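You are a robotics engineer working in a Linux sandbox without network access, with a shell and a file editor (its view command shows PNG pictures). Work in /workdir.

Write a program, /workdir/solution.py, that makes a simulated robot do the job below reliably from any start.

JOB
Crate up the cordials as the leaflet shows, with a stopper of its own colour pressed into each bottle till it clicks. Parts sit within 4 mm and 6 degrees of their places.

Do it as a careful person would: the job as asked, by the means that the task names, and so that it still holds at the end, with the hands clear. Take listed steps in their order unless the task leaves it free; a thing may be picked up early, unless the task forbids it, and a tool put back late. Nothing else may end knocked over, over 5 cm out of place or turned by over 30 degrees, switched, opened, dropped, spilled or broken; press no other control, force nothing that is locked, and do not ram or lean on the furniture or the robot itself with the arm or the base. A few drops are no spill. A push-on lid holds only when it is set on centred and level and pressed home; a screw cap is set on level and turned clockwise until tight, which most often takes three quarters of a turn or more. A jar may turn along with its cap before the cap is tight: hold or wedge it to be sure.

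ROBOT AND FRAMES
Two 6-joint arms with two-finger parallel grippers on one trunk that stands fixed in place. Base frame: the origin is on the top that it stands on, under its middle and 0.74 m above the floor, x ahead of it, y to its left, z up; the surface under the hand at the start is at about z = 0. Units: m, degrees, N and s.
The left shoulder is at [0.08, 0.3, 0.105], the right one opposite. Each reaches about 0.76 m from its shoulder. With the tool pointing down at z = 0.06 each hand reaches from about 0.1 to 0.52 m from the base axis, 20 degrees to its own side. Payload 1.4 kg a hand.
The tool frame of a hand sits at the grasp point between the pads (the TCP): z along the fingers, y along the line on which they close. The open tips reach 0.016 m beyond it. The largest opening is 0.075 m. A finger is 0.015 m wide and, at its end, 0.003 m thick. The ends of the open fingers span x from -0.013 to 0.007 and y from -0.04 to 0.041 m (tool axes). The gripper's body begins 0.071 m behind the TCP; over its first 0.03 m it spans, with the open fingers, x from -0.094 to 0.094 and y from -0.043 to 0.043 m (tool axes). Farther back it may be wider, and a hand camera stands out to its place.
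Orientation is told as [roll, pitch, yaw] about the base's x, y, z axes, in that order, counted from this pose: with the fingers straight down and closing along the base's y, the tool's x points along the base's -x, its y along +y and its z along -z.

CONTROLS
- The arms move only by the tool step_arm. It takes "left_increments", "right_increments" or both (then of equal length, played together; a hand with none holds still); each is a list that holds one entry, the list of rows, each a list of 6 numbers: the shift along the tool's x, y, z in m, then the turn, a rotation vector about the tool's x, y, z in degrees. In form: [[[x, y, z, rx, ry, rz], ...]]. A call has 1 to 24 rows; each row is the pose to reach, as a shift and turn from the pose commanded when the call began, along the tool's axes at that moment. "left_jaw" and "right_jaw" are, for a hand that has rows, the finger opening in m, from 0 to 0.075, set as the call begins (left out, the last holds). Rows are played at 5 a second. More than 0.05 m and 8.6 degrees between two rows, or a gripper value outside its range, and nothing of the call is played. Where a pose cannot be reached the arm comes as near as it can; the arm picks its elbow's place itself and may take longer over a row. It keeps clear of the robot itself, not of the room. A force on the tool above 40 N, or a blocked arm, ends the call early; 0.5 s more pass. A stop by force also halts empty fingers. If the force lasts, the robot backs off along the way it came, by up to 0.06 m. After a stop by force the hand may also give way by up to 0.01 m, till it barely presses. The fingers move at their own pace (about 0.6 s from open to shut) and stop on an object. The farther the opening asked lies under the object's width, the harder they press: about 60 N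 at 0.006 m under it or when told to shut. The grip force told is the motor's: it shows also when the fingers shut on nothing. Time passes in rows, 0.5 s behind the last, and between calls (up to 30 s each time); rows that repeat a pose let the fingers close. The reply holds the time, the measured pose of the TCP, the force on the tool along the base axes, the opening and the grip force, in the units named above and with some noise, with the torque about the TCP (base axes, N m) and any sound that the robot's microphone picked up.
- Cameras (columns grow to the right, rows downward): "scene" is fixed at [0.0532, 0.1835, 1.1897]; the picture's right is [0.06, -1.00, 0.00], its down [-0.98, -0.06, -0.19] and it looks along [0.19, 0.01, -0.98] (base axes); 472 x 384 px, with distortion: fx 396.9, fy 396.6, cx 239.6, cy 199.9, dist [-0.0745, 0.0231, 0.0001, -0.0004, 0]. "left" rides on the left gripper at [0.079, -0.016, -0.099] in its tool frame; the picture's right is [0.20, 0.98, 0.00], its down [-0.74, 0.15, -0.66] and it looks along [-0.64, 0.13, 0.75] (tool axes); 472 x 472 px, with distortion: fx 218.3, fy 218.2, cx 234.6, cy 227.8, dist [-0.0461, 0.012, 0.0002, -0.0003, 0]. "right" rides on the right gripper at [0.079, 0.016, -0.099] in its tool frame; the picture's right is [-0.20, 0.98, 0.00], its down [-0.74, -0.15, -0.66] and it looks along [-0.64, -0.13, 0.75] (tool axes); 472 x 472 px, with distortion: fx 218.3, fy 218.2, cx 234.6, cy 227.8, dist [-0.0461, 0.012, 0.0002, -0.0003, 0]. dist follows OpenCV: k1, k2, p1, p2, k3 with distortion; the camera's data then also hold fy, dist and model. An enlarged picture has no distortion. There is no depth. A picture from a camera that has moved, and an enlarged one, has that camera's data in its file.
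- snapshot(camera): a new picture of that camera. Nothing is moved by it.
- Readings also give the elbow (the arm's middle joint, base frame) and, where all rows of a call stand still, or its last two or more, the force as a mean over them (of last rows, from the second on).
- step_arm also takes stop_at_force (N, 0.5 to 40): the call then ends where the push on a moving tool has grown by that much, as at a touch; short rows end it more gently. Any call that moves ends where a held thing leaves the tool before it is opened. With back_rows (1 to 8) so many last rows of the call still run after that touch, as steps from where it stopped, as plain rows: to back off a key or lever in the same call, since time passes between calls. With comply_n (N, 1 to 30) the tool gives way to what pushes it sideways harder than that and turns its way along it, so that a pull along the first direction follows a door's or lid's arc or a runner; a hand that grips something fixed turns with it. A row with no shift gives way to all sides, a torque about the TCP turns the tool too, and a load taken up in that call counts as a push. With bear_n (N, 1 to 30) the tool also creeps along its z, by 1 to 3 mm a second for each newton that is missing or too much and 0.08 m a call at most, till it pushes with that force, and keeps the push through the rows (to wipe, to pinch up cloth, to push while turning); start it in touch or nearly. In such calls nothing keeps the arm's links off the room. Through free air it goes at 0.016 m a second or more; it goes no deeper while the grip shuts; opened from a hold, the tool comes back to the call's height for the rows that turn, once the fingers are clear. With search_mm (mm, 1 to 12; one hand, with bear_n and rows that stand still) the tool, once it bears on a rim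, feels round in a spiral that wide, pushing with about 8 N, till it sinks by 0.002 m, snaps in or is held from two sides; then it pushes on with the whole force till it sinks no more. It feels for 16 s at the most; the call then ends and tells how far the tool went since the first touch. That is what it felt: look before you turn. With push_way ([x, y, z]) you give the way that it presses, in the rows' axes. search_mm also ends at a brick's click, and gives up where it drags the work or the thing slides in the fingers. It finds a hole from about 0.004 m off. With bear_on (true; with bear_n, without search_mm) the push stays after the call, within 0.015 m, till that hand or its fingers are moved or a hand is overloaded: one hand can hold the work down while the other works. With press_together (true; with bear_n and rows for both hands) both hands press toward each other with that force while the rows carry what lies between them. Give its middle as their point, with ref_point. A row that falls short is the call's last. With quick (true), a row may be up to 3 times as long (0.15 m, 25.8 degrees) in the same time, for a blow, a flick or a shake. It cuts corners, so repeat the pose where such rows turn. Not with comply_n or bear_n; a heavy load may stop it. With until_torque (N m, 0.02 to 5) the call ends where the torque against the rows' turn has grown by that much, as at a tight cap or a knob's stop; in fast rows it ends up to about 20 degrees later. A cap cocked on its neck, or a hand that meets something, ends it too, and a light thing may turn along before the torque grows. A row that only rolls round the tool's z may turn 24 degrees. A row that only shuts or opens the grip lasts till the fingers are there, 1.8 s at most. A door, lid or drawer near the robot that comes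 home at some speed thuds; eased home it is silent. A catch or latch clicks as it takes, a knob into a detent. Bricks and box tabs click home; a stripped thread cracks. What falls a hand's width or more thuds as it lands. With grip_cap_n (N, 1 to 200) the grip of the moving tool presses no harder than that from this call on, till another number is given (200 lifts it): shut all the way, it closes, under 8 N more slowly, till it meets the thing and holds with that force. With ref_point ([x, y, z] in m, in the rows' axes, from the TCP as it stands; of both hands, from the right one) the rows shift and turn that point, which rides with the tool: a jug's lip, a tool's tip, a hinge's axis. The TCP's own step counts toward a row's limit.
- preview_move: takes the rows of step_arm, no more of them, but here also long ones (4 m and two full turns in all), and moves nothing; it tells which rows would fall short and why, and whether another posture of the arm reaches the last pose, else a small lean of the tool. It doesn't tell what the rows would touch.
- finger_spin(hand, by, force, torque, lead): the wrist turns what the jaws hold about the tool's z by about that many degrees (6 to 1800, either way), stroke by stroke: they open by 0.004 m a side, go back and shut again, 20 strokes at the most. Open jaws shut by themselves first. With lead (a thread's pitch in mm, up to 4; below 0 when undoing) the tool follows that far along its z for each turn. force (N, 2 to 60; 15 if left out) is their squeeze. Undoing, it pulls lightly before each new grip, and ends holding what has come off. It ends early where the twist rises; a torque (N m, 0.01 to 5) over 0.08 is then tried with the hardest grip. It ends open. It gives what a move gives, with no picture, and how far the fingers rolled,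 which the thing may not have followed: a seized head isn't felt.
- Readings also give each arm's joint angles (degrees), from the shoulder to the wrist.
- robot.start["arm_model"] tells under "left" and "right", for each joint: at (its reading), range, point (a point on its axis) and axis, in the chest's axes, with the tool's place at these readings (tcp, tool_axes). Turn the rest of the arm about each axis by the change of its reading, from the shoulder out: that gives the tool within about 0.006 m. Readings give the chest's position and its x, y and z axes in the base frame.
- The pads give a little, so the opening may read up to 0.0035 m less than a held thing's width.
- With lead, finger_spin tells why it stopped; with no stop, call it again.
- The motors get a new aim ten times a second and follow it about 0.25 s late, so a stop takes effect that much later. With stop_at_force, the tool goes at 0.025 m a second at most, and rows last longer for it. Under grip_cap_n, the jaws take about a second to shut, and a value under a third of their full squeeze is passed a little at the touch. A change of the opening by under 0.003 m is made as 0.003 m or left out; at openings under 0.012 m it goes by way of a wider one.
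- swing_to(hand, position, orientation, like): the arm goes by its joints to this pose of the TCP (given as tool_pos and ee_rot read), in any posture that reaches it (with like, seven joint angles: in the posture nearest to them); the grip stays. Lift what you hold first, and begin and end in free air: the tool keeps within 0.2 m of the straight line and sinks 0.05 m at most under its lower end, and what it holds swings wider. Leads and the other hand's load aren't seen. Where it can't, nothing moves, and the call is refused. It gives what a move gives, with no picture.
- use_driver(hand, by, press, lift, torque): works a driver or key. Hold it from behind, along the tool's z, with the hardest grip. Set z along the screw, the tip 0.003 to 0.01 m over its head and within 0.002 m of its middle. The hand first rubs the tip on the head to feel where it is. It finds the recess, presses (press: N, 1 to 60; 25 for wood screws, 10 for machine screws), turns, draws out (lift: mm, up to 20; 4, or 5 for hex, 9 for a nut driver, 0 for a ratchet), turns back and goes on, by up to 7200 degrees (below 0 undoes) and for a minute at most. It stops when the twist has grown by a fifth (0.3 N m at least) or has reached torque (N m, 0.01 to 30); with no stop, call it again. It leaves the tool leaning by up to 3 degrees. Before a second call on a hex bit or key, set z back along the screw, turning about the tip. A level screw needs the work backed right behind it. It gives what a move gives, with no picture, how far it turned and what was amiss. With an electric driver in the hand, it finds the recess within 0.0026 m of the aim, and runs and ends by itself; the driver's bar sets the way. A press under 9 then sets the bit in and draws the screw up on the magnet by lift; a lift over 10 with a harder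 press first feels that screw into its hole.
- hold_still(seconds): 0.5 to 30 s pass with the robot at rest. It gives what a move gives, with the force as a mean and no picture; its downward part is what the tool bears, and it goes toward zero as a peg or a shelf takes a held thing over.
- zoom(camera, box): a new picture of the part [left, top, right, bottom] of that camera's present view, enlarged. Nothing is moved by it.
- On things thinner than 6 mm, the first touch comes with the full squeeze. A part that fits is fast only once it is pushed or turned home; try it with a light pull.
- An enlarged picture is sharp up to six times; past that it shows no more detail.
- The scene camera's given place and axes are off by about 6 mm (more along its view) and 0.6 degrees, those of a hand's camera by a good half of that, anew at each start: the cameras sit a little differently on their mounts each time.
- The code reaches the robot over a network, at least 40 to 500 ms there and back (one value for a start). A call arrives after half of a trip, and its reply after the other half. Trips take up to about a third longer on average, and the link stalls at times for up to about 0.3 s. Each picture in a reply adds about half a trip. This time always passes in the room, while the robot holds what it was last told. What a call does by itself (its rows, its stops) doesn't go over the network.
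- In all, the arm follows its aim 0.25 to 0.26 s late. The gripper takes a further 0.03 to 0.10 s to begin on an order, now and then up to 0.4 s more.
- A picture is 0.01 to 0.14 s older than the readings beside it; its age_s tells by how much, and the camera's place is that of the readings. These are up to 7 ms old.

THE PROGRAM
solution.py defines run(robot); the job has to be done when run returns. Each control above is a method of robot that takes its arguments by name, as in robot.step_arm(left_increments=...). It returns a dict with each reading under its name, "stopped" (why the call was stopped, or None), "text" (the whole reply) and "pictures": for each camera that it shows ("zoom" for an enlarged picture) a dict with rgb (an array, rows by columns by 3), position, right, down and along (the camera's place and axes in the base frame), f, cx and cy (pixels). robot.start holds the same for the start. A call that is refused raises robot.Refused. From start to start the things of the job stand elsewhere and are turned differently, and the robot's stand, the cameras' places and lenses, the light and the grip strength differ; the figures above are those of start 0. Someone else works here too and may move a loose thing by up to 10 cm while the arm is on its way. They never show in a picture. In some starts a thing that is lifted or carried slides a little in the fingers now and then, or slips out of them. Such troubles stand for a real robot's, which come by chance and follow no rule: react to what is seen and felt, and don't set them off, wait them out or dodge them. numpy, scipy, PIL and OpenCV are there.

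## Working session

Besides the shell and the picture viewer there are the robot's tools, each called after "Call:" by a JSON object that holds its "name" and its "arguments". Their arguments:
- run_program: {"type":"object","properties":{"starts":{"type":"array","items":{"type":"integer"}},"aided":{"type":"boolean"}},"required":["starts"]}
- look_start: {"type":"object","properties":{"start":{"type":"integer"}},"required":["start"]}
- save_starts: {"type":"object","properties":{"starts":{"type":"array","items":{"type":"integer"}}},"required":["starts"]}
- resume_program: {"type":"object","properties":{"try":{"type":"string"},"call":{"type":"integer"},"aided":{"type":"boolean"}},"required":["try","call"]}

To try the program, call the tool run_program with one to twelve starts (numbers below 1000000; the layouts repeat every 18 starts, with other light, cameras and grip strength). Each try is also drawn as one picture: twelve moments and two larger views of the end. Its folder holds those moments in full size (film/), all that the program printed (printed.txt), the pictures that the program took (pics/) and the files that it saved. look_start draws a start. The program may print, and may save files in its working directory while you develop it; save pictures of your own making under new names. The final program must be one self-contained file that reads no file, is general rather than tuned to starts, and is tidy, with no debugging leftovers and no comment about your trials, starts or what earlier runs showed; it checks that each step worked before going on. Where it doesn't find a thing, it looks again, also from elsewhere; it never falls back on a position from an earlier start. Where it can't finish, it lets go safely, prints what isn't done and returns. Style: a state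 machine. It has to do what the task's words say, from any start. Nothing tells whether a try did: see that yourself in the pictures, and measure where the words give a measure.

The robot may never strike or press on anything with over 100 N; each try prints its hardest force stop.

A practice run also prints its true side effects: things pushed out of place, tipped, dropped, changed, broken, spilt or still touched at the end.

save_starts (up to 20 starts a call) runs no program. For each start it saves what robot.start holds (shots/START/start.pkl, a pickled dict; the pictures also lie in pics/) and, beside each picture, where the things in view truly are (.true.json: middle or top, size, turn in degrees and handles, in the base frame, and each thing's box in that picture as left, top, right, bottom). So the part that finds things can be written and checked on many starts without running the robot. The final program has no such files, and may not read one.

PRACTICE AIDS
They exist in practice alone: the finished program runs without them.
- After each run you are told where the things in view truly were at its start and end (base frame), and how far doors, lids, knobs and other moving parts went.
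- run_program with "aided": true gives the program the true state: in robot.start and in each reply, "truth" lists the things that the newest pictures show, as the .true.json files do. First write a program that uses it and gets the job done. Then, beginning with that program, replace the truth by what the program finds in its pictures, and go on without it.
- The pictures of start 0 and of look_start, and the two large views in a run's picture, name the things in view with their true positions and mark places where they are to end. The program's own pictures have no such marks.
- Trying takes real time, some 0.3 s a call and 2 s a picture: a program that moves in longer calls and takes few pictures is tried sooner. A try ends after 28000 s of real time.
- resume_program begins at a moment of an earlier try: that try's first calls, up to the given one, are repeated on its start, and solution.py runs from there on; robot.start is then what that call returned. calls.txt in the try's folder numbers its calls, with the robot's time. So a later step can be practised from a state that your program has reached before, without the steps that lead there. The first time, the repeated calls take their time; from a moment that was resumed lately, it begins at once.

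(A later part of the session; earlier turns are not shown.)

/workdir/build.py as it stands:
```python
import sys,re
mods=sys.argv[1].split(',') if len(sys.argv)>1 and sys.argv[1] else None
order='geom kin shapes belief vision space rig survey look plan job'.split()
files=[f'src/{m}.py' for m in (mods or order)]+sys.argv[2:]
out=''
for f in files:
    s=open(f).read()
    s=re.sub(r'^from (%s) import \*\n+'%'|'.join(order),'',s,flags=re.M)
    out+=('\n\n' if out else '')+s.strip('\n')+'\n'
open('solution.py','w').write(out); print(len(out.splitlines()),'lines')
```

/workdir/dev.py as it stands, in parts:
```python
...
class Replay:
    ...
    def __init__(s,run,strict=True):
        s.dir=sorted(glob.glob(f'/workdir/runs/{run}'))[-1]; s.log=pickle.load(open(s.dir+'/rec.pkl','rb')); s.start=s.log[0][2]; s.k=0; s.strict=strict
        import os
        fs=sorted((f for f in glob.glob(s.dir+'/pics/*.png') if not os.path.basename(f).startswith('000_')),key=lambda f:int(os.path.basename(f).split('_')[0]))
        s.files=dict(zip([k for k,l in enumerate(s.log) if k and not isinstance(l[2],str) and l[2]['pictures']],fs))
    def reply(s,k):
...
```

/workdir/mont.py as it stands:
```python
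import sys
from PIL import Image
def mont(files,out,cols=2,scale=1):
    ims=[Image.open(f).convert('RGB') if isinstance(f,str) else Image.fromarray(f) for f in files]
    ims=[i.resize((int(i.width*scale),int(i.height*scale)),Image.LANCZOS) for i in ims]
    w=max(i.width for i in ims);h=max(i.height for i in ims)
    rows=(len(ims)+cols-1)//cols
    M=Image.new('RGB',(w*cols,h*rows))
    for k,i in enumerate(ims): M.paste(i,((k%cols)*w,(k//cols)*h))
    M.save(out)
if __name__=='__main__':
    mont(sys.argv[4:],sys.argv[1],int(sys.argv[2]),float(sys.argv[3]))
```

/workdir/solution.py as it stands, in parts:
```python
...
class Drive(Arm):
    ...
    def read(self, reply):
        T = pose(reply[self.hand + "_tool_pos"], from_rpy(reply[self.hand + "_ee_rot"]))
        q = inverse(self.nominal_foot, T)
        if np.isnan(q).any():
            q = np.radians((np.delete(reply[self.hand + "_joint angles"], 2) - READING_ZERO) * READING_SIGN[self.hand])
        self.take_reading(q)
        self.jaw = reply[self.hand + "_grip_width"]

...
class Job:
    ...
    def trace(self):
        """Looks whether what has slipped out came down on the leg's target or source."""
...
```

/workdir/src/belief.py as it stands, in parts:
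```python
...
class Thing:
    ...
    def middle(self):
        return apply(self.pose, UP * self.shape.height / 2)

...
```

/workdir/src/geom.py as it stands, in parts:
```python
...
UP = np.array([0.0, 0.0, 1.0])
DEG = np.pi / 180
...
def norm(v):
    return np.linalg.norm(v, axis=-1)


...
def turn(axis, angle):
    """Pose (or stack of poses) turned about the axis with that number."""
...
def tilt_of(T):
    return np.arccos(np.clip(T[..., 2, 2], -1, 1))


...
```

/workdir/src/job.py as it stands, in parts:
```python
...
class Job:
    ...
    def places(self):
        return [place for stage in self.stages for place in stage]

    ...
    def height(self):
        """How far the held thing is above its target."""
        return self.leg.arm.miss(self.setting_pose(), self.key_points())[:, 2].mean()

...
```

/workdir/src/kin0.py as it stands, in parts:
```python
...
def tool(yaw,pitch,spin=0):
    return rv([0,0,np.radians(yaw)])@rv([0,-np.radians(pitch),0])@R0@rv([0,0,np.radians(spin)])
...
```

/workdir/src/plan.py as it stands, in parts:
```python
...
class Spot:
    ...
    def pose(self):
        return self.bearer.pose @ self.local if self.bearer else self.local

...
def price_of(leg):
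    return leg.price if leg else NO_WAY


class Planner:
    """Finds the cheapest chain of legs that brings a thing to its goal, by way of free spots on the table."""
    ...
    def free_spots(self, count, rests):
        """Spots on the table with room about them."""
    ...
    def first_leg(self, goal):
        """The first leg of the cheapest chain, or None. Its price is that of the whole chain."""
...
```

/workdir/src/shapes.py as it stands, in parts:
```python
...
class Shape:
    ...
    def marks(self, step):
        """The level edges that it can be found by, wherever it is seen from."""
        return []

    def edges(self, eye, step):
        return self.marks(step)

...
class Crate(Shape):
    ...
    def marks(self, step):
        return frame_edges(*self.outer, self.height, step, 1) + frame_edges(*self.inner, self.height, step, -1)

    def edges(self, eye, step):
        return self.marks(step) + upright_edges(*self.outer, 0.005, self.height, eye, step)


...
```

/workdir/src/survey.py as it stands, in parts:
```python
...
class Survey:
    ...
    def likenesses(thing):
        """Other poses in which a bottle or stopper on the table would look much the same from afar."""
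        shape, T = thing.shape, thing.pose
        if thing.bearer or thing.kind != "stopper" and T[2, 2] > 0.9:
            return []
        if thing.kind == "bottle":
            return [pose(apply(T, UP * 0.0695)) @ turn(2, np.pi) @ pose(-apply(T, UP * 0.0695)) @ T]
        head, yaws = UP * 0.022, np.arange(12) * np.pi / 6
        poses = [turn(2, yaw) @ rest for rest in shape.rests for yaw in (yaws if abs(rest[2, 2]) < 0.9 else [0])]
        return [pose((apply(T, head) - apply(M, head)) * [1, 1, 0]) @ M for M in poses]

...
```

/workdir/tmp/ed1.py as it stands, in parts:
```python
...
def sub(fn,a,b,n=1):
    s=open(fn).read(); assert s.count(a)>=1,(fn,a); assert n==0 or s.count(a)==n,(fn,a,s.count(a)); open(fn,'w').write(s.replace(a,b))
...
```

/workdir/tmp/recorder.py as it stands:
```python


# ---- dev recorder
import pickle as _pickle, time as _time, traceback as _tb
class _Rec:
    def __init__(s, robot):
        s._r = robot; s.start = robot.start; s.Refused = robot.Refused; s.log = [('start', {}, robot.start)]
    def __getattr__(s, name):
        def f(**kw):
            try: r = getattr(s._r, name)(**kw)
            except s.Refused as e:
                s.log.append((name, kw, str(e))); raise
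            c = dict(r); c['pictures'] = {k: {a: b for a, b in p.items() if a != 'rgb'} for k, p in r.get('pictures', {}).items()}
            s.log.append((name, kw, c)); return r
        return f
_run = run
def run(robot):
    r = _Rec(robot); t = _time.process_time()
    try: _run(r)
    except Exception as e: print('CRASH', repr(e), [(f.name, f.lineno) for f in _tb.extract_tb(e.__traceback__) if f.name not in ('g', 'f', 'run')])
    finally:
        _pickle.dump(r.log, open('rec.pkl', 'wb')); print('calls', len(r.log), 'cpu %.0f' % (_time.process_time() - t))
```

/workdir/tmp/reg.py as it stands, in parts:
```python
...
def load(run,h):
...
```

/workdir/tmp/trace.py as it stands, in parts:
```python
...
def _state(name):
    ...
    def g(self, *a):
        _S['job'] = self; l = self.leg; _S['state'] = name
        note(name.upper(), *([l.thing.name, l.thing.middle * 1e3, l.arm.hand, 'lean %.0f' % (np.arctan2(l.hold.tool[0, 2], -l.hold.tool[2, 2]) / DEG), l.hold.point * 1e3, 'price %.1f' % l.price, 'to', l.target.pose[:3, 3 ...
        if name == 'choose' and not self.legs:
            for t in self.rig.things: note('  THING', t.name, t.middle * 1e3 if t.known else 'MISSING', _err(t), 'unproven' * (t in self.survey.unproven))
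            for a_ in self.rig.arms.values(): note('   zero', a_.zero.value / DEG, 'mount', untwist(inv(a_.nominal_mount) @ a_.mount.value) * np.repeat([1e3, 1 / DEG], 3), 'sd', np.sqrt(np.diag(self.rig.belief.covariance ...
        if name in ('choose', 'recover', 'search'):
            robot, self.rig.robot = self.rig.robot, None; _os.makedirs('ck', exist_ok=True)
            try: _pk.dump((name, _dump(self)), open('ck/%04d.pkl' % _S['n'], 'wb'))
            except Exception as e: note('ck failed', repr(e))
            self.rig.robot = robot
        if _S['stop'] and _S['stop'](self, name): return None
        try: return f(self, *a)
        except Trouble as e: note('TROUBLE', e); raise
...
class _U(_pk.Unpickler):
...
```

```bash
cd /workdir && cat src/vision.py
```

```text
from belief import *

# ---------------------------------------------------------------- fitting the belief to a picture


class View:
    """A picture, with the function that gives its camera's pose."""

    def __init__(self, picture, camera):
        self.rgb, self.camera = picture["rgb"], camera
        self.focal = np.array([picture["f"], picture.get("fy", picture["f"])])
        self.centre = np.array([picture["cx"], picture["cy"]])
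        self.bulge = picture["dist"][:2] if picture.get("dist") is not None else (0, 0)
        self.size = np.array(self.rgb.shape[1::-1])

    @cached_property
    def log(self):
        return np.log(self.rgb.astype(np.float32) + 20)

    @cached_property
    def black(self):
        """Where the picture shows the robot's own black parts."""
        red, green, blue = np.moveaxis(cv2.blur(self.rgb, (3, 3)), -1, 0)
        return cv2.erode(np.uint8((green < 75) & (green > 0.75 * red) & (blue > 0.9 * red)), np.ones((5, 5)))

    def clear(self, Y, border=0):
        """Which points in the camera's frame are in the picture, and not behind black parts of the robot."""
        uv = self.project(Y)
        u, v = np.clip(uv + 0.5, 0, self.size - 1).astype(int).T
        return (Y[:, 2] > 0.025) & self.shows(uv, border) & (self.rgb is None or self.black[v, u] == 0)

    def project(self, Y):
        """Pixels of points in the camera's frame."""
        xy = Y[..., :2] / np.maximum(Y[..., 2:], 1e-3)
        r2 = np.minimum((xy ** 2).sum(-1, keepdims=True), 3)
        return xy * (1 + self.bulge[0] * r2 + self.bulge[1] * r2 * r2) * self.focal + self.centre

    def pixels(self, X):
        return self.project(apply(inv(self.camera()[0]), X))

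    def rays(self, uv):
        """Directions in the base frame through these pixels."""
        xy = bent = (uv - self.centre) / self.focal
        for _ in range(4):
            r2 = (xy ** 2).sum(-1, keepdims=True)
            xy = bent / (1 + self.bulge[0] * r2 + self.bulge[1] * r2 * r2)
        return np.c_[xy, np.ones(len(xy))] @ self.camera()[0][:3, :3].T

    def shows(self, uv, border=0):
        return ((uv >= border) & (uv <= self.size - 1 - border)).all(-1)


def behind_balls(eye, X, balls):
    """Which points are hidden from the eye by any of the balls (x, y, z, radius)."""
    centres, radii = balls[:, :3] - eye, balls[:, 3]
    apart = norm(centres) > radii + 0.005
    centres, radii = centres[apart], radii[apart]
    depth = norm(X - eye)
    along = np.clip(unit(X - eye) @ centres.T, 0, depth[:, None])
    gaps = (centres ** 2).sum(1) - 2 * along * (unit(X - eye) @ centres.T) + along ** 2
    return (gaps < radii ** 2).any(1)


def hidden(eye, X, things, balls, owner=None):
    covered = behind_balls(eye, X, balls)
    rays = unit(X - eye)
    for thing in things:
        to_middle = thing.middle - eye
        near = ~covered & (to_middle @ to_middle - (rays @ to_middle) ** 2 < (thing.shape.radius + 0.005) ** 2)
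        if near.any():
            back = inv(thing.pose)
            margin = -0.0007 if thing is owner else 0.001
            covered[near] = thing.shape.hides(apply(back, eye), apply(back, X[near]), margin)
    return covered


class Outline:
    """The samples of one thing's edges that a view should show."""
    SPACING = 8

    def __init__(self, view, thing, things, balls):
        self.view, self.thing = view, thing
        C, T = view.camera()[0], thing.pose
        self.scale = view.focal[0] / max(norm(thing.middle - C[:3, 3]), 0.05)
        edges = thing.shape.edges(apply(inv(T), C[:3, 3]), self.SPACING / self.scale)
        self.samples = np.concatenate(edges + [np.zeros((0, 12))])
        self.edge = np.repeat(np.arange(len(edges)), [len(e) for e in edges])
        X = apply(T, self.samples[:, :3])
        seen = view.clear(apply(inv(C), X), 5)
        if seen.any():
            seen[seen] = ~hidden(C[:3, 3], X[seen], things, balls, thing)
        self.samples, self.edge = self.samples[seen], self.edge[seen]

    def linearise(self, C, camera_jacobian):
        """Finds pixels and normals, and how they shift with the thing's own small motion against the camera."""
        T, jacobian = self.thing.frame()
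        self.from_errors = adjoint(inv(T)) @ (jacobian - camera_jacobian)
        M, X = inv(C) @ T, self.samples[:, :3]
        Y = apply(M, X)
        self.uv = self.view.project(Y)
        G = (self.view.project(Y[:, None] + 1e-5 * M[:3, :3].T) - self.uv[:, None]) / 1e-5
        tangent = unit(np.einsum("nji,nj->ni", G, self.samples[:, 3:6]))
        self.normal = np.c_[-tangent[:, 1], tangent[:, 0]]
        g = np.einsum("nji,ni->nj", G, self.normal)
        flip = np.where((g * self.samples[:, 6:9]).sum(1) < 0, -1, 1)[:, None]
        self.normal, g = self.normal * flip, g * flip
        self.slopes = np.c_[g, np.cross(X, g)]

    def strengths(self, reach):
        """How well the picture shows each sample's edge at every half pixel along its normal."""
        offsets, beside = np.arange(-reach - 5, reach + 5.1, 0.5), np.array([-2.5, -0.8, 0.8, 2.5])
        tangent = self.normal[:, ::-1] * [1, -1]
        uv = self.uv[:, None, None] + offsets[:, None, None] * self.normal[:, None, None]
        uv = (uv + beside[:, None] * tangent[:, None, None]).astype(np.float32).reshape(len(self.uv), -1, 2)
        colour = cv2.remap(self.view.log, uv, None, cv2.INTER_LINEAR, borderMode=cv2.BORDER_REPLICATE)
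        colour = colour.reshape(len(uv), len(offsets), len(beside), 3).mean(2)
        fine = 2 * ndimage.gaussian_filter1d(colour, 1.6, axis=1, order=1)
        sharp = fine - 2 * ndimage.gaussian_filter1d(colour.mean(2, keepdims=True), 6, axis=1, order=1)
        change = self.samples[:, None, 9:]
        signed = np.minimum((fine * change).sum(-1), (sharp * change).sum(-1))
        unsigned = 0.7 * norm(sharp) * ((fine * sharp).sum(-1) > 0)
        return np.where(change.any(-1), np.maximum(signed, 0), unsigned)[:, 10:-10]

    def match(self, window):
        """Finds the edge near each sample: its offset in pixels and how far it can be trusted."""
        strength, window = self.strengths(5), window * (1 + 0.00025 * min(self.scale, 5000))
        offsets = np.arange(-4.5, 4.6, 0.5)
        before, at, after = strength[:, :-2], strength[:, 1:-1], strength[:, 2:]
        merit = np.sqrt(at) * np.exp(-0.5 * (offsets / window) ** 2) * ((at > before) & (at >= after))
        pick = np.arange(len(at)), merit.argmax(1)
        a, b, c = before[pick], at[pick] * (merit[pick] > 0), after[pick]
        self.offset = offsets[pick[1]] + np.clip(0.25 * (a - c) / np.minimum(a - 2 * b + c, -1e-9), -0.25, 0.25)
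        self.trust = b * b / (b * b + 0.02 ** 2) / (1 + (self.offset / window) ** 2) ** 2

    def information(self):
        """Normal equations of the matches. The samples of one edge share a bias, so they count for less."""
        shared = 0.25 ** 2 + (0.00012 * self.scale) ** 2
        weight = self.trust / (0.35 ** 2 + shared * np.bincount(self.edge, self.trust)[self.edge])
        return self.slopes.T @ (self.slopes * weight[:, None]), self.slopes.T @ (weight * self.offset)

    @property
    def support(self):
        return self.trust.mean() if len(self.edge) else 0.0


def stacked(outlines, view):
    C, jacobian = view.camera()
    for outline in outlines:
        outline.linearise(C, jacobian)
    return np.concatenate([outline.from_errors for outline in outlines])


def coarse_change(belief, view, outlines, rng):
    """Searches the likely errors for those that bring the most samples on to edges."""
    A = stacked(outlines, view)
    variances, axes = np.linalg.eigh(A @ belief.covariance @ A.T)
    sigmas = np.sqrt(np.maximum(variances, 1e-14))
    shifts = np.concatenate([o.slopes @ (axes * sigmas)[6 * k:6 * k + 6] for k, o in enumerate(outlines)])
    effects, ways = np.linalg.eigh(shifts.T @ shifts / len(shifts))
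    ways = ways[:, effects > 0.4 ** 2][:, -9:]
    if not ways.size:
        return np.zeros(Belief.SIZE)
    shifts = shifts @ ways
    extent, count = np.sqrt((shifts ** 2).sum(1).mean()), ways.shape[1]
    reach = int(np.clip(3.5 * extent, 6, 70))
    strength = np.concatenate([o.strengths(reach) for o in outlines])
    strength = strength / (strength + 0.05)
    rows = np.arange(len(shifts)) * strength.shape[1]
    tries = np.r_[np.zeros((1, count)), rng.normal(size=(min(2500, int(300 * extent) + 200), count)) * 1.2]
    for blur in [b for b in (8, 5.6, 4, 2.8, 2, 1.4, 1, 0.7) if b < max(extent * 0.6, 1.1)]:
        soft = ndimage.gaussian_filter1d(strength, 2 * blur, axis=1, mode="constant").ravel()
        places = np.clip(((tries @ shifts.T + reach) * 2 + 0.5).astype(int), 0, strength.shape[1] - 1)
        best = tries[np.argsort(0.001 * (tries ** 2).sum(1) - soft[places + rows].mean(1))[:40]]
        scatter = np.linalg.cholesky(np.linalg.inv(2 * np.eye(count) + 4 * shifts.T @ shifts / len(rows) / blur ** 2))
        tries = np.r_[best, best[(40 * rng.random(500) ** 2).astype(int)] + rng.normal(size=(500, count)) @ scatter.T]
    return belief.covariance @ A.T @ (axes / sigmas) @ ways @ best[0]


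def fit_view(belief, view, wanted, things, balls, rng, search=True):
    """Corrects the belief so that the wanted things match the view. Returns their outlines, with their support."""
    def outlines_now():
        covering = balls()
        return [o for o in (Outline(view, t, things, covering) for t in wanted) if len(o.edge) >= 6]

    before, change = belief.values(), np.zeros(Belief.SIZE)
    outlines = outlines_now()
    if outlines and search:
        change = coarse_change(belief, view, outlines, rng)
        belief.shift(before, change)
        outlines = outlines_now()
    used, gain = outlines, None
    for window in (2, 1.5, 1.2, 1) if outlines else ():
        stacked(outlines, view)
        for outline in outlines:
            outline.match(window)
        used = [o for o in outlines if o.support > (0.25 if window < 1.3 else 0.1)]
        if not used:
            break
        A = np.concatenate([o.from_errors for o in used])
        H, g = np.zeros((len(A), len(A))), np.zeros(len(A))
        for k, outline in enumerate(used):
            H[6 * k:6 * k + 6, 6 * k:6 * k + 6], g[6 * k:6 * k + 6] = outline.information()
        PA = belief.covariance @ A.T
        gain = np.linalg.solve((np.eye(len(A)) + H @ A @ PA).T, PA.T).T
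        change = gain @ (g + H @ A @ change)
        belief.shift(before, change)
    if used:
        covariance = belief.covariance - gain @ H @ PA.T
        belief.covariance = (covariance + covariance.T) / 2
    else:
        belief.shift(before, np.zeros(Belief.SIZE))
    return outlines
```

```bash
cd /workdir && grep -h "TRUTH NEW .*stopper \[" runs/02[12]_*/log.txt | awk '$0 !~ /17[0-9]\.\]/' | cut -c1-100 | sed 's/  */ /g' | head -30; sed -n 1,8p runs/022_start78/calls.txt | cut -c1-160; grep -n "^ *58[3-5]" runs/022_start78/calls.txt | cut -c1-160; cat tmp/stop1.py tmp/fits.py; grep -n "rests" src/*.py | cut -c1-150
```

```text
 605 1085s TRUTH NEW pink stopper [164. 134. 15.] -165.0 0
 658 1145s TRUTH NEW purple stopper [ 188. -347. 15.] 40.0 0
 630 1144s TRUTH NEW pink stopper [ 475. -149. 15.] 71.0 0
 826 1484s TRUTH NEW yellow stopper [614. 164. 15.] -133.0 180
1 5.5 s step_arm
2 6.8 s step_arm
3 12.4 s step_arm
4 13.7 s step_arm
5 15.9 s step_arm
6 21.6 s step_arm
7 24.1 s step_arm
8 24.3 s zoom
583:583 1097.0 s zoom
584:584 1097.3 s zoom
585:585 1103.9 s step_arm
_S['stop'] = lambda job, name: name == 'choose' or job.troubles
# usage: fits.py run n1 n2 ... [s=scale] [c=cols]: overlays of the fits made at these call numbers (all pictures since the previous fit)
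import sys; sys.path.insert(0,'/workdir')
from dev import *
a=sys.argv[1:]; opt={x[0]:float(x[2:]) for x in a if '=' in x}; a=[x for x in a if '=' not in x]
R=Replay(a[0]); marks=pickle.load(open(R.dir+'/marks.pkl','rb')); ims=[]
off=opt.get('o',0)
for n in map(int,a[1:]):
    k=int(n-off); cam=R.log[k][1].get('camera'); im=cv2.imread(R.files[k])[...,::-1].copy(); sc=opt.get('s',1.0)*400/im.shape[1]
    im=cv2.resize(im,None,fx=sc,fy=sc,interpolation=cv2.INTER_AREA)
    ms=[m for m in marks if m[0]>=n and m[1]==cam]; ms=[m for m in ms if m[0]==ms[0][0]] if ms else []
    for uv,tr in (ms[-1][2].values() if ms else []):
        for u,t in zip((uv+.5)*sc-.5,tr): cv2.circle(im,tuple(np.round(u*16).astype(int)),14,(0,255,0) if t>.4 else (0,80,255),-1,cv2.LINE_AA,4)
    cv2.putText(im,'%d %s'%(n,cam),(3,14),0,.5,(255,255,0)); ims.append(im)
mont(ims,'tmp/a.png',int(opt.get('c',3)))
src/belief.py:94:        """Takes a new pose; the sigmas are counted in the frame `about`, else level, where the thing rests."""
src/job.py:127:                spots = planner.free_spots(12, stopper.shape.rests[:1])
src/job.py:291:            if not planner.redirect(leg, [leg.source] + planner.free_spots(24, leg.thing.shape.rests[:2])):
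src/plan.py:144:    def free_spots(self, count, rests):
src/plan.py:149:        for _ in range(40 * count if rests else 0):
src/plan.py:151:            T = T @ rests[len(spots) % len(rests)]
src/plan.py:165:        rests = self.thing.shape.rests[:2 if source.pose[2, 2] < 0.9 else 1]
src/plan.py:173:            if totals.min() < 5 + 3 * batch or not rests or np.isinf(start).all():
src/plan.py:175:            more = self.free_spots(12, rests)
src/shapes.py:80:    solids, rests, height, radius = (), (), 0.0, 0.0
src/shapes.py:263:    rests = (np.eye(4), pose((0, 0, 0.026)) @ turn(1, np.pi / 2) @ pose((0, 0, -0.0825)))
src/shapes.py:279:    rests = (np.eye(4), *(pose((0, 0, z)) @ turn(1, tilt * DEG) @ pose((0, 0, -0.0145))
src/survey.py:104:        """The best pose for a thing that rests in this way, with the two areas for it."""
src/survey.py:268:        poses = [turn(2, yaw) @ rest for rest in shape.rests for yaw in (yaws if abs(rest[2, 2]) < 0.9 else [0])]
src/survey.py:315:        for T, shown, whole in filter(None, [paints.search(thing, rest, self.rig.rng) for rest in thing.shape.rests]):
```

```bash
cd /workdir && cp -r src src_022 && sed -n 72,100p src/shapes.py && sed -n 255,289p src/shapes.py && cat tmp/ed1.py | head -20
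```

```text
            for i in (-1, 1) for j in (-1, 1) if (eye[0] * i > x) != (eye[1] * j > y)]


class Shape:
    """Solids for occlusion and collision, and the edges seen from an eye. The origin is under the middle.

    What can be held also has a mass and balls that fill it. Rests are the poses that it can lie in on the table.
    """
    solids, rests, height, radius = (), (), 0.0, 0.0

    def marks(self, step):
        """The level edges that it can be found by, wherever it is seen from."""
        return []

    def edges(self, eye, step):
        return self.marks(step)

    def distance(self, X):
        return np.min([solid.distance(X) for solid in self.solids], 0)

    def hides(self, eye, X, margin):
        return np.any([solid.hides(eye, X, margin) for solid in self.solids], 0)


class Crate(Shape):
    outer, inner, height, floor, radius = (0.0965, 0.065), (0.0865, 0.057), 0.074, 0.008, 0.123
    pitch, row = 0.059, 0.0295
    mass = 0.0  # it is only ever drawn over the table, which bears it

                 ((above > 0) & (below < 0), inward, self.contrast(upper)),
                 (both, rise, self.contrast(upper, lower) if both.any() else None)]
        return [ring_edge(r, z, bearing + angles[seen], across, change)
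                for seen, across, change in cases if change is not None and seen.any()]


class Bottle(Turned):
    mass = 0.38
    rests = (np.eye(4), pose((0, 0, 0.026)) @ turn(1, np.pi / 2) @ pose((0, 0, -0.0825)))

    def __init__(self, flavour):
        profile = [(0, 0, None), (0.026, 0, None), (0.026, 0.025, "colour"), (0.0262, 0.053, "white"),
                   (0.0262, 0.086, "colour"), (0.0261, 0.097, "colour"), (0.0235, 0.111, "colour"),
                   (0.0158, 0.127, None), (0.013, 0.136, "glass"), (0.013, 0.157, None), (0.0142, 0.158, "glass"),
                   (0.0142, 0.164, "glass"), (0.0132, 0.165, "glass"), (0.0095, 0.165, "bore"), (0.0095, 0.163, None)]
        hulls = [[(0.0262, 0), (0.0262, 0.097), (0.0235, 0.111), (0.012, 0.136)], [(0.014, 0.128), (0.014, 0.165)]]
        super().__init__(profile, hulls, HUES[flavour])
        self.balls = np.r_[[(0, 0, z, 0.027) for z in (0.026, 0.045, 0.064, 0.083, 0.102)],
                           [(0, 0, 0.125, 0.018), (0, 0, 0.15, 0.015)],
                           np.c_[circle(0.02, 0.006, np.arange(10) * np.pi / 5), np.full(10, 0.006)]]


class Stopper(Turned):
    mass, plug = 0.008, 0.015
    rests = (np.eye(4), *(pose((0, 0, z)) @ turn(1, tilt * DEG) @ pose((0, 0, -0.0145))
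                          for z, tilt in ((0.015, 90), (0.013, 64), (0.0145, 180))))

    def __init__(self, flavour):
        profile = [(0, 0, "plug"), (0.007, 0, "plug"), (0.0092, 0.0025, "plug"), (0.0092, 0.0146, "colour"),
                   (0.015, 0.0146, "colour"), (0.015, 0.027, "colour"), (0.013, 0.029, "colour"),
                   (0.007, 0.029, "colour"), (0, 0.029, None)]
        hulls = [[(0.007, 0), (0.0092, 0.0025), (0.0092, 0.015)], [(0.015, 0.015), (0.015, 0.027), (0.013, 0.029)]]
        super().__init__(profile, hulls, HUES[flavour])
        head = circle(0.008, 0.022, np.arange(6) * np.pi / 3)
        self.balls = np.r_[[(0, 0, 0.009, 0.009)], np.c_[head, np.full(6, 0.007)]]
import re
def sub(fn,a,b,n=1):
    s=open(fn).read(); assert s.count(a)>=1,(fn,a); assert n==0 or s.count(a)==n,(fn,a,s.count(a)); open(fn,'w').write(s.replace(a,b))
if __name__=='__main__':
    sub('src/shapes.py','0.074, 0.01, 0.123','0.074, 0.008, 0.123')
    sub('src/shapes.py','pitch, row, mass = 0.059, 0.0295, 0.3','pitch, row, mass = 0.059, 0.0295, 0.0')
    sub('src/shapes.py','mass, body, neck, lip = 0.25, 0.026, 0.013, 0.0142','mass = 0.38')
    sub('src/shapes.py','mass, plug, head = 0.008, 0.015, 0.015','mass, plug = 0.008, 0.015')
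    f='src/belief.py'
    sub(f,'''else value @ twist(change[e.rows])

''','''else value @ twist(change[e.rows])

    def save(self):
        return self.values(), self.covariance.copy()

    def restore(self, saved):
        self.covariance = saved[1].copy()
        self.shift(saved[0], np.zeros(self.SIZE))
```

```bash
cd /workdir && cat > tmp/ed40.py <<'EOF'
from ed1 import sub
f='src/shapes.py'
sub(f,'''    def edges(self, eye, step):
        return self.marks(step)
''','''    def edges(self, eye, step):
        return self.marks(step)

    def halts(self, uprightness=-1):
        """The poses in which it may be set down on the table, on its way to standing upright."""
        return self.rests[:1 if uprightness > 0.9 else 2]
''')
sub(f,'''class Bottle(Turned):
    mass = 0.38
    rests = (np.eye(4), pose((0, 0, 0.026)) @ turn(1, np.pi / 2) @ pose((0, 0, -0.0825)))
''','''def tipped(middle, tilt, height):
    """The pose of a thing that is tipped by so many degrees, with its middle at this height."""
    return pose(UP * height) @ turn(1, tilt * DEG) @ pose(-UP * middle)


class Bottle(Turned):
    mass = 0.38
    rests = (np.eye(4), tipped(0.0825, 90, 0.026))
''')
sub(f,'''    rests = (np.eye(4), *(pose((0, 0, z)) @ turn(1, tilt * DEG) @ pose((0, 0, -0.0145))
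                          for z, tilt in ((0.015, 90), (0.013, 64), (0.0145, 180))))
''','''    rests = (np.eye(4), tipped(0.0145, 90, 0.015), tipped(0.0145, 64, 0.013), tipped(0.0145, 180, 0.0145))
''')
open(f,'a').write('''
    def halts(self, uprightness=-1):
        """No hold turns it from its head quite on to its side, so it is laid down aslant and tips by itself."""
        return super().halts(uprightness) + (() if uprightness > -0.9 else (tipped(0.0145, 105, 0.0177), self.rests[3]))
''')
f='src/plan.py'
sub(f,'''    def free_spots(self, count, rests):''','''    def free_spots(self, count, halts):''')
sub(f,'''range(40 * count if rests else 0)''','''range(40 * count if halts else 0)''')
sub(f,'''T @ rests[len(spots) % len(rests)]''','''T @ halts[len(spots) % len(halts)]''')
sub(f,'''        rests = self.thing.shape.rests[:2 if source.pose[2, 2] < 0.9 else 1]
''','''        halts = self.thing.shape.halts(source.pose[2, 2])
''')
sub(f,'or not rests or','or not halts or')
sub(f,'self.free_spots(12, rests)','self.free_spots(12, halts)')
f='src/job.py'
sub(f,'stopper.shape.rests[:1]','stopper.shape.halts(1)')
sub(f,'leg.thing.shape.rests[:2]','leg.thing.shape.halts()')
f='src/survey.py'
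sub(f,'''        head, yaws = UP * 0.022, np.arange(12) * np.pi / 6
''','''        head, yaws = UP * 0.022, np.arctan2(T[1, 2], T[0, 2]) + np.arange(12) * np.pi / 6
''')
EOF
./py tmp/ed40.py && cat > tmp/t31.py <<'EOF'
from t11 import *
import time
lean=lambda h: round(np.arctan2(h.tool[0,2],-h.tool[2,2])/DEG)
for run,n,name,xy in (('022_start76',867,'apple stopper',(.138,-.148)),('022_start79',833,'rhubarb stopper',(.108,.06)),('022_start81',775,'apple stopper',(.191,.009)),('022_start78',1037,'apple stopper',(.619,.173))):
    j=load(run,n); t=min([t for t in j.rig.things if t.name==name],key=lambda t:norm(t.middle[:2]-xy)); t.found=True
    for k in range(3):
      pl=Planner(j.rig,t)
      for p in j.places():
        if not p.thing:
            t0=time.time(); l=pl.first_leg(p); print(run,price_of(l),l and (l.arm.hand,lean(l.hold),l.target.pose[:3,3]*1e3,tilt_of(l.target.pose)/DEG),'%.1fs'%(time.time()-t0))
EOF
./py tmp/t31.py
```

```text
022_start76 14.467809946090847 ('left', -135, array([239.3, 153.5,  21.5]), np.float64(105.0)) 3.2s
022_start76 14.508223623845808 ('left', -135, array([421.3, 318.7,  21.5]), np.float64(105.0)) 3.3s
022_start76 14.624547090750987 ('left', -135, array([322.2, 360.6,  21.5]), np.float64(105.0)) 3.3s
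022_start79 15.285336029318394 ('right', -135, array([ 180. , -148.3,   21.5]), np.float64(105.0)) 3.0s
022_start79 15.274605000102829 ('right', -135, array([ 227.2, -376.3,   21.5]), np.float64(105.0)) 3.0s
022_start79 13.962090238607935 ('left', -135, array([195.3, 499.4,  21.5]), np.float64(105.0)) 2.2s
022_start81 15.440480253335192 ('right', -135, array([ 187.2, -178.6,   21.5]), np.float64(105.0)) 3.4s
022_start81 15.337703201298595 ('left', -135, array([264.6, -54.5,  21.5]), np.float64(105.0)) 3.2s
022_start81 15.549962546304595 ('right', -135, array([ 341.2, -358.7,   21.5]), np.float64(105.0)) 3.0s
022_start78 16.53131317976547 ('left', -135, array([197. , -15.8,  21.5]), np.float64(105.0)) 3.0s
022_start78 15.21894058820346 ('left', -135, array([180.7, 425. ,  21.5]), np.float64(105.0)) 2.9s
022_start78 17.474820033742645 ('left', -135, array([200.9, -45.1,  21.5]), np.float64(105.0)) 3.4s
```

```bash
cd /workdir && cat > tmp/mkres.py <<'EOF'
# usage: mkres.py run n [stop-expression]: dev build that goes on from a checkpoint
import sys,subprocess,base64,pickle
run,n=sys.argv[1],int(sys.argv[2]); stop=sys.argv[3] if len(sys.argv)>3 else 'False'; extra=sys.argv[4] if len(sys.argv)>4 else 'pass'
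b=base64.b64encode(open('runs/%s/ck/%04d.pkl'%(run,n),'rb').read()).decode()
open('tmp/_res.py','w').write('''
# ---- dev resume
_CK = %r
def run(robot):
    import base64, io, zlib
    name, b = _pk.loads(base64.b64decode(_CK)); job = _U(io.BytesIO(zlib.decompress(b))).load()
    job.rig.robot = robot; _S['n'] = %d; _S['job'] = job; job.prepare = getattr(job, name); job.troubles = 0
    _S['stop'] = lambda job, name: %s
    %s
    try: job.run()
    finally:
        _pk.dump(_marks, open('marks.pkl', 'wb')); _pk.dump(_verd, open('verd.pkl', 'wb')); print('pictures', _S['pic'], 'time', _S['t'])
''' % (b,n,stop,extra))
s=open('tmp/trace.py').read().replace("robot, self.rig.robot = self.rig.robot, None;","robot, self.rig.robot = self.rig.robot, None; self.__dict__.pop('prepare', None);"); open('tmp/_trace.py','w').write(s)
subprocess.run(['./py','build.py','','tmp/_trace.py','tmp/_res.py','tmp/recorder.py'])
EOF
ls runs/022_start78/ck | tr '\n' ' '; ./py tmp/mkres.py 022_start78 584 "name == 'recover' or job.troubles" && ls -la solution.py
```

```text
0004.pkl 0083.pkl 0130.pkl 0181.pkl 0236.pkl 0286.pkl 0338.pkl 0395.pkl 0443.pkl 0492.pkl 0539.pkl 0584.pkl 0661.pkl 0725.pkl 0789.pkl 0820.pkl 0827.pkl 0829.pkl 0864.pkl 0909.pkl 0947.pkl 0991.pkl 1037.pkl 1069.pkl 1081.pkl 1083.pkl 1090.pkl 1124.pkl 1156.pkl 1190.pkl 1196.pkl 1232.pkl 1265.pkl 1299.pkl 2790 lines
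-rw-r--r-- 1 agent agent 804088 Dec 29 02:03 solution.py
```

Call:
{"name": "resume_program", "arguments": {"try": "022_start78", "call": 584, "aided": true}}

```text
start 78: the program ran to its end; ended at 1524 s after 224 calls; force stops 0; side effects: none; picture: runs/023_start78/film.png
truly, at the start (base frame, m): cordial crate middle [0.403, 0.201, 0.037], turned -89.0 degrees; long divider middle [0.4, 0.508, 0.055], turned -91.0 degrees; short divider middle [0.3, 0.51, 0.055], turned -91.0 degrees; short divider middle [0.35, 0.509, 0.055], turned -91.0 degrees; plum cordial bottle middle [0.311, -0.142, 0.083], turned -58.0 degrees; apple cordial bottle middle [0.249, 0.0, 0.083], turned 150.0 degrees; rhubarb cordial bottle middle [0.336, 0.035, 0.083], turned -151.0 degrees; rhubarb cordial bottle middle [0.119, 0.121, 0.083], turned -158.0 degrees; apple cordial bottle middle [0.162, -0.056, 0.083], turned -118.0 degrees; plum cordial bottle middle [0.524, 0.151, 0.083], turned 148.0 degrees; yellow stopper middle [0.609, 0.238, 0.015], turned 146.0 degrees; yellow stopper middle [0.192, 0.113, 0.015], turned -78.0 degrees; purple stopper middle [0.398, 0.375, 0.015], turned 164.0 degrees; stopper block middle [0.245, 0.2, 0.009], turned -90.0 degrees; divider rack middle [0.35, 0.509, 0.013], turned -91.0 degrees; leaflet middle [0.636, 0.52, 0.133], turned -90.0 degrees
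truly, at the end (base frame, m): cordial crate middle [0.403, 0.201, 0.037], turned -89.0 degrees; long divider middle [0.404, 0.201, 0.051], turned 91.0 degrees; short divider middle [0.403, 0.23, 0.051], turned -179.0 degrees; short divider middle [0.404, 0.171, 0.051], turned -179.0 degrees; plum cordial bottle middle [0.431, 0.26, 0.091], turned -47.0 degrees; apple cordial bottle middle [0.374, 0.201, 0.091], turned 177.0 degrees; rhubarb cordial bottle middle [0.435, 0.142, 0.091], turned -129.0 degrees; rhubarb cordial bottle middle [0.375, 0.259, 0.091], turned -126.0 degrees; apple cordial bottle middle [0.432, 0.2, 0.091], turned -92.0 degrees; plum cordial bottle middle [0.376, 0.14, 0.091], turned 130.0 degrees; purple stopper middle [0.431, 0.26, 0.174], turned -9.0 degrees; yellow stopper middle [0.432, 0.2, 0.174], turned 88.0 degrees; pink stopper middle [0.435, 0.141, 0.174], turned 125.0 degrees; pink stopper middle [0.375, 0.259, 0.174], turned 85.0 degrees; yellow stopper middle [0.374, 0.201, 0.174], turned -103.0 degrees; purple stopper middle [0.376, 0.14, 0.174], turned -145.0 degrees
The crate is packed and all bottles are stoppered.
pictures 87 time 1523.2
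calls 225 cpu 35
```

```bash
cd /workdir && ./lg 023_start78 584 640 | cut -c1-150; ./lg 022_start78 590 630 | grep glide | cut -c1-150; ls runs/023_start78/pics | head -20 | tr '\n' ' '
```

```text
 584 CHOOSE
 584 APPROACH apple stopper [615.6 248. 14.7] left lean 44 [ 0. 0. 27.5] price 1.4 to [436.8 209.7 158. ]
 586 go right [ 89. -9. -7. -45. -39. -41.] miss [ 1.1 -1.3 -3.2]
 587 go left [-14. 42. -54. -30. 34. 45.] miss [-0.3 -4.8 0.7]
 588 TRUTH NEW cordial crate [403. 201. 37.] -89.0 0
 588 TRUTH NEW long divider [403. 201. 51.] 91.0 0
 588 TRUTH NEW short divider [403. 230. 51.] -179.0 0
 588 TRUTH NEW short divider [404. 171. 51.] -179.0 0
 588 TRUTH NEW plum cordial bottle [431. 260. 91.] -47.0 0
 588 TRUTH NEW apple cordial bottle [374. 200. 91.] 177.0 0
 588 TRUTH NEW rhubarb cordial bottle [435. 141. 91.] -129.0 0
 588 TRUTH NEW rhubarb cordial bottle [374. 259. 91.] -126.0 0
 588 TRUTH NEW apple cordial bottle [431. 200. 91.] -92.0 0
 588 TRUTH NEW plum cordial bottle [375. 140. 91.] 130.0 0
 588 TRUTH NEW purple stopper [166. 207. 15.] 52.0 0
 588 TRUTH NEW yellow stopper [609. 238. 15.] 146.0 0
 588 TRUTH NEW pink stopper [435. 141. 174.] 125.0 0
 588 TRUTH NEW pink stopper [471. 57. 15.] 138.0 0
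 588 TRUTH NEW yellow stopper [192. 113. 15.] -78.0 0
 588 TRUTH NEW purple stopper [398. 375. 15.] 164.0 0
 588 fit scene 0.31 0.70 0.45 0.41 0.34 0.66 0.38 0.49 0.45 0.48 0.46 0.51 0.58
 589 fit left 
 590 go left [-14. 48. -32. -44. 34. 45.] miss [-0.4 0.4 -0. ]
 590 REACH
 591 TRUTH NEW leaflet [636. 520. 133.] -90.0 0
 591 TRUTH NEW stopper block [245. 200. 9.] -90.0 0
 591 TRUTH NEW divider rack [350. 509. 13.] -91.0 0
 592 fit left stopper n71 s0.59 err[ 6.2 10.7 -0.3] tilt 0.0/0
 592 fit scene stopper n13 s0.81 err[ 6. 11.1 -0.3] tilt 0.0/0
 593 glide l miss [-0.6 -1.4 1.6] push 0.0 F [ 1. -1. 2.] jaw 52.4 tilt 0.4
 594 fit left stopper n78 s0.77 err[ 6.5 11.2 -0.3] tilt 0.0/0
 595 glide l miss [ 0.1 -1.1 -0.3] push 0.0 F [-5. 2. -0.] jaw 52.4 tilt 0.3
 596 glide l miss [ 0.3 -0.9 -2.2] push 0.0 F [ 4. -1. -0.] jaw 52.4 tilt 0.2
 597 glide l miss [ 1.3 -0.9 1.9] push 0.0 F [-2. 0. -2.] jaw 52.4 tilt 0.2
 598 glide l miss [-2.1 0.1 -2.3] push 0.0 F [ 4. -2. -0.] jaw 52.4 tilt 0.2
 599 glide l miss [-0.3 -0.2 0.2] push 0.0 F [-6. 2. 0.] jaw 52.4 tilt 0.3
 599 GRASP
 600 LIFT
 601 glide l miss [ 0.3 0.7 -2. ] h -132.8 push 0.0 F [-1. 0. -2.] jaw 28.6 tilt 0.2
 603 fit left stopper n65 s0.73 err[ 7.7 12.8 -0.5] tilt 0.6/0 miss [ 179.8 42.2 -133.1]
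 603 fit scene stopper n9 s0.78 err[ 7.4 11.9 -1. ] tilt 0.7/0 | bottle n38 s0.58 err[ 5.8 9.7 -1. ] tilt 0.0/0 miss [ 179.6 41.4 -133.6]
 604 fit scene 0.32 0.70 0.43 0.45 0.34 0.65 0.36 0.48 0.44 0.48 0.58 0.61
 604 CARRY
 607 go left [-13. -3. 4. -43. -4. -4.] miss [ 0.4 5.4 -1.6]
 607 ALIGN
 608 fit scene 0.28 0.69 0.36 0.46 0.28 0.64 0.32 0.48 0.43 0.29 0.47 0.53 0.52
 611 fit left stopper n69 s0.72 err[ 8.2 9.2 -1.2] tilt 0.9/1 | bottle n67 s0.51 err[ 4.3 9.9 -1. ] tilt 0.0/0 miss [ 2.1 5.4 30.3]
 611 fit right stopper n39 s0.38 err[ 6.8 9.6 -0.7] tilt 0.7/1 | bottle n44 s0.46 err[ 4.8 9.8 -1. ] tilt 0.0/0 miss [ 0.2 5.9 30.8]
 611 fit scene stopper n23 s0.57 err[ 7.4 9.7 -0.6] tilt 0.7/1 | bottle n42 s0.58 err[ 5.5 9.9 -1. ] tilt 0.0/0 miss [ 0. 5.9 30.9]
 612 glide l miss [-0.4 -0.4 -1.4] h 19.6 push 0.0 F [1. 1. 2.] jaw 28.6 tilt 0.4
 613 glide l miss [ 0.2 -0.3 -0.3] h 20.7 push 0.0 F [-2. 2. -2.] jaw 28.6 tilt 0.1
 616 fit left stopper n69 s0.78 err[ 7.5 9.3 -1.6] tilt 0.4/1 | bottle n57 s0.46 err[ 5. 9.8 -1. ] tilt 0.0/0 miss [ 1.7 -0.5 19.9]
 616 fit right stopper n37 s0.56 err[ 6.7 9.7 -1.2] tilt 0.4/1 | bottle n35 s0.63 err[ 5.6 9.8 -1. ] tilt 0.0/0 miss [ 0. -0.1 20.3]
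 616 fit scene stopper n20 s0.50 err[ 6.4 9.6 -1.1] tilt 0.5/1 | bottle n33 s0.64 err[ 5.5 9.7 -1. ] tilt 0.0/0 miss [-0.1 -0. 20.4]
 616 LOWER
 617 glide l miss [-0.9 -0.9 -0.9] h 14.5 push 0.0 F [3. 1. 2.] jaw 28.6 tilt 0.2
 618 glide l miss [ 0.1 -1.4 0.8] h 11.2 push 0.0 F [ 4. -1. 2.] jaw 28.6 tilt 0.1
 619 glide l miss [ 0.8 -1.4 1.6] h 4.6 push 0.0 F [ 3. -0. 1.] jaw 28.6 tilt 0.3
 620 glide l miss [ 1.3 -1.4 4.2] h 2.2 push 0.0 F [ 2. -1. 3.] jaw 28.6 tilt 0.5
 621 glide l miss [ 3.3 -1. 9.8] h 2.8 push 0.0 F [ 1. -1. 4.] jaw 28.6 tilt 1.8
 622 glide l miss [1.9 0.1 2.1] h 2.8 push 5.0 F [-3. 1. 3.] jaw 28.6 tilt 0.6
 622 PRESS
 623 TEXT heard: snap
 623 RELEASE
 624 glide l miss [ 0.1 -0.3 -0.5] h 1.5 push 0.1 F [-2. -0. -4.] jaw 28.8 tilt 0.1
 626 glide l miss [0.8 0.5 0.2] push 0.0 F [-3. 1. -3.] jaw 51.7 tilt 0.5
 626 VERIFY
 629 fit left stopper n55 s0.81 err[ 6.3 9.6 -1.6] tilt 0.5/0
 629 fit right stopper n25 s0.36 err[ 6.7 9.2 -1.3] tilt 1.3/0
 629 fit scene stopper n15 s0.43 err[ 6.6 9.5 -1.2] tilt 1.3/0
 629 CHOOSE
 629 APPROACH plum stopper [169.6 216. 14.6] left lean 28 [ 0. 0. 26.4] price 0.9 to [436.1 269.4 158. ]
 630 go right [ 31. 18. -34. -8. 42. 75.] miss [0.4 0.9 1.4]
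 632 go left [-58. -26. 47. -16. 27. 102.] miss [ 1.5 -1. 1.4]
 633 fit scene 0.54 0.65 0.46 0.56 0.44 0.37 0.63 0.40
 634 fit left 0.50 0.77 0.76 0.49 0.50 0.68 0.77 0.73 0.61
 635 go left [-58. -26. 47. -16. 27. 102.] miss [-0.1 -0.1 0.4]
 635 REACH
 637 fit left stopper n71 s0.80 err[ 4. 9.5 -0.4] tilt 0.0/0
 637 fit scene stopper n32 s0.64 err[ 3.9 9.2 -0.4] tilt 0.0/0
 638 glide l miss [-1. -0.4 -0.9] push 0.0 F [-1. -1. 1.] jaw 51.7 tilt 0.5
 639 fit left stopper n73 s0.70 err[ 4.4 8.9 -0.5] tilt 0.0/0
 640 glide l miss [-0.8 -2. 0.4] push 0.0 F [-2. 0. -2.] jaw 51.7 tilt 0.7
 593 glide l miss [-0. -0.4 0.3] push 0.0 F [-0. -0. -1.] jaw 52.4 tilt 0.2
 594 glide l miss [0.4 0.1 1.3] push 0.0 F [ 1. -1. 2.] jaw 52.4 tilt 0.2
 596 glide l miss [ 0.4 -0.8 -2.2] push 0.0 F [ 1. -1. 2.] jaw 52.4 tilt 0.2
 597 glide l miss [ 0.3 -1. -0.4] push 0.0 F [-1. -0. -2.] jaw 52.4 tilt 0.1
 598 glide l miss [ 0.3 -0.6 -1. ] push 0.0 F [ 9. -3. 0.] jaw 52.4 tilt 0.2
 600 glide l miss [-0.7 0.1 -0.8] h -131.6 push 0.0 F [-1. -0. -2.] jaw 28.8 tilt 0.2
 610 glide l miss [-0.7 2.7 0.1] h 21.1 push 0.0 F [ 3. -1. 2.] jaw 28.8 tilt 0.0
 611 glide l miss [-0.3 0.5 0.7] h 21.7 push 0.0 F [-3. 1. -3.] jaw 28.8 tilt 0.2
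 615 glide l miss [ 0.8 -0.8 2.4] h 23.4 push 0.0 F [-0. 0. -1.] jaw 28.8 tilt 0.5
 616 glide l miss [-1.2 -0.3 -2.2] h 18.8 push 0.0 F [ 1. -0. 2.] jaw 28.8 tilt 0.2
 617 glide l miss [-0.5 -0.5 -0.5] h 20.5 push 0.0 F [-3. 2. -3.] jaw 28.8 tilt 0.2
 618 glide l miss [-0.6 -2.1 -0.3] h 15.3 push 0.0 F [ 2. -0. 2.] jaw 28.8 tilt 0.2
 619 glide l miss [ 0.4 -2.6 2.5] h 13.0 push 0.0 F [ 2. -1. 3.] jaw 28.8 tilt 0.9
 620 glide l miss [ 7.4 -3.4 11.5] h 14.5 push 0.0 F [-0. -1. 4.] jaw 28.8 tilt 2.8
 621 glide l miss [-0.5 0.1 -0.6] h 19.0 push 0.0 F [-3. 1. -3.] jaw 28.8 tilt 0.5
 622 glide l miss [0.2 0.6 1.1] h 15.0 push 0.0 F [-1. -0. 0.] jaw 28.8 tilt 0.2
 623 glide l miss [ 5.1 -0.6 5.1] h 14.1 push 0.0 F [ 1. -0. 4.] jaw 28.8 tilt 1.4
 624 glide l miss [0.8 0.9 0.5] h 19.6 push 0.0 F [-2. -0. -2.] jaw 28.8 tilt 0.5
 625 glide l miss [0.6 0.8 0.5] h 19.6 push 0.0 F [-2. 1. -2.] jaw 28.8 tilt 0.2
 626 glide l miss [-0.6 0.6 -0.7] h 13.8 push 0.0 F [1. 1. 1.] jaw 28.8 tilt 0.3
 627 glide l miss [ 0.9 -0.1 3.9] h 13.5 push 0.0 F [ 2. -1. 3.] jaw 28.8 tilt 0.8
 628 glide l miss [ 7.1 -2.2 11.5] h 14.5 push 0.0 F [0. 1. 5.] jaw 28.8 tilt 2.4
 629 glide l miss [-1. -3.1 2. ] h 21.5 push 0.0 F [-4. 1. -3.] jaw 28.8 tilt 0.7
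 630 glide l miss [ 0. -2.3 2. ] h 21.5 push 0.0 F [-2. 1. -0.] jaw 28.8 tilt 0.5
639_zoom.json 639_zoom.png 643_scene.json 643_scene.png 644_left.json 644_left.png 646_zoom.json 646_zoom.png 647_zoom.json 647_zoom.png 649_zoom.json 649_zoom.png 657_zoom.json 657_zoom.png 658_zoom.json 658_zoom.png 659_scene.json 659_scene.png 663_scene.json 663_scene.png 
```

```bash
cd /workdir && ls runs/023_start78/pics/*.png | xargs -n1 basename | head -24 | tr '\n' ' '; head -30 runs/023_start78/calls.txt | tr '\n' ';'; ./py tmp/fits.py 023_start78 602 609 610 611 614 615 o=584 s=1.1 c=3
```

```text
639_zoom.png 643_scene.png 644_left.png 646_zoom.png 647_zoom.png 649_zoom.png 657_zoom.png 658_zoom.png 659_scene.png 663_scene.png 664_zoom.png 665_zoom.png 666_zoom.png 669_zoom.png 670_zoom.png 671_zoom.png 682_zoom.png 683_zoom.png 684_zoom.png 688_scene.png 689_left.png 691_zoom.png 692_zoom.png 694_zoom.png 1 5.5 s step_arm;2 6.8 s step_arm;3 12.4 s step_arm;4 13.7 s step_arm;5 15.9 s step_arm;6 21.6 s step_arm;7 24.1 s step_arm;8 24.3 s zoom;9 24.6 s zoom;10 24.9 s zoom;11 25.2 s zoom;12 25.4 s zoom;13 25.7 s zoom;14 35.5 s step_arm;15 35.7 s snapshot;16 36.1 s zoom;17 36.4 s zoom;18 44.9 s step_arm;19 45.1 s snapshot;20 45.6 s zoom;21 53.1 s step_arm;22 53.3 s snapshot;23 59.6 s step_arm;24 59.8 s snapshot;25 65.6 s step_arm;26 65.8 s snapshot;27 72.8 s step_arm;28 73.9 s step_arm;29 74.1 s snapshot;30 80.9 s step_arm;xargs: basename: terminated by signal 13
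```

```bash
cd /workdir && sed -i "s|        s.files=dict(zip(\[k for k,l in enumerate(s.log) if k and not isinstance(l\[2\],str) and l\[2\]\['pictures'\]\],fs))|        ks=[k for k,l in enumerate(s.log) if k and not isinstance(l[2],str) and l[2]['pictures']]; s.files=dict(zip(ks,fs[max(len(fs)-len(ks),0):]))|" dev.py && ./py tmp/fits.py 023_start78 602 609 610 611 614 615 o=584 s=1.1 c=3
```

```text
(no output)
```

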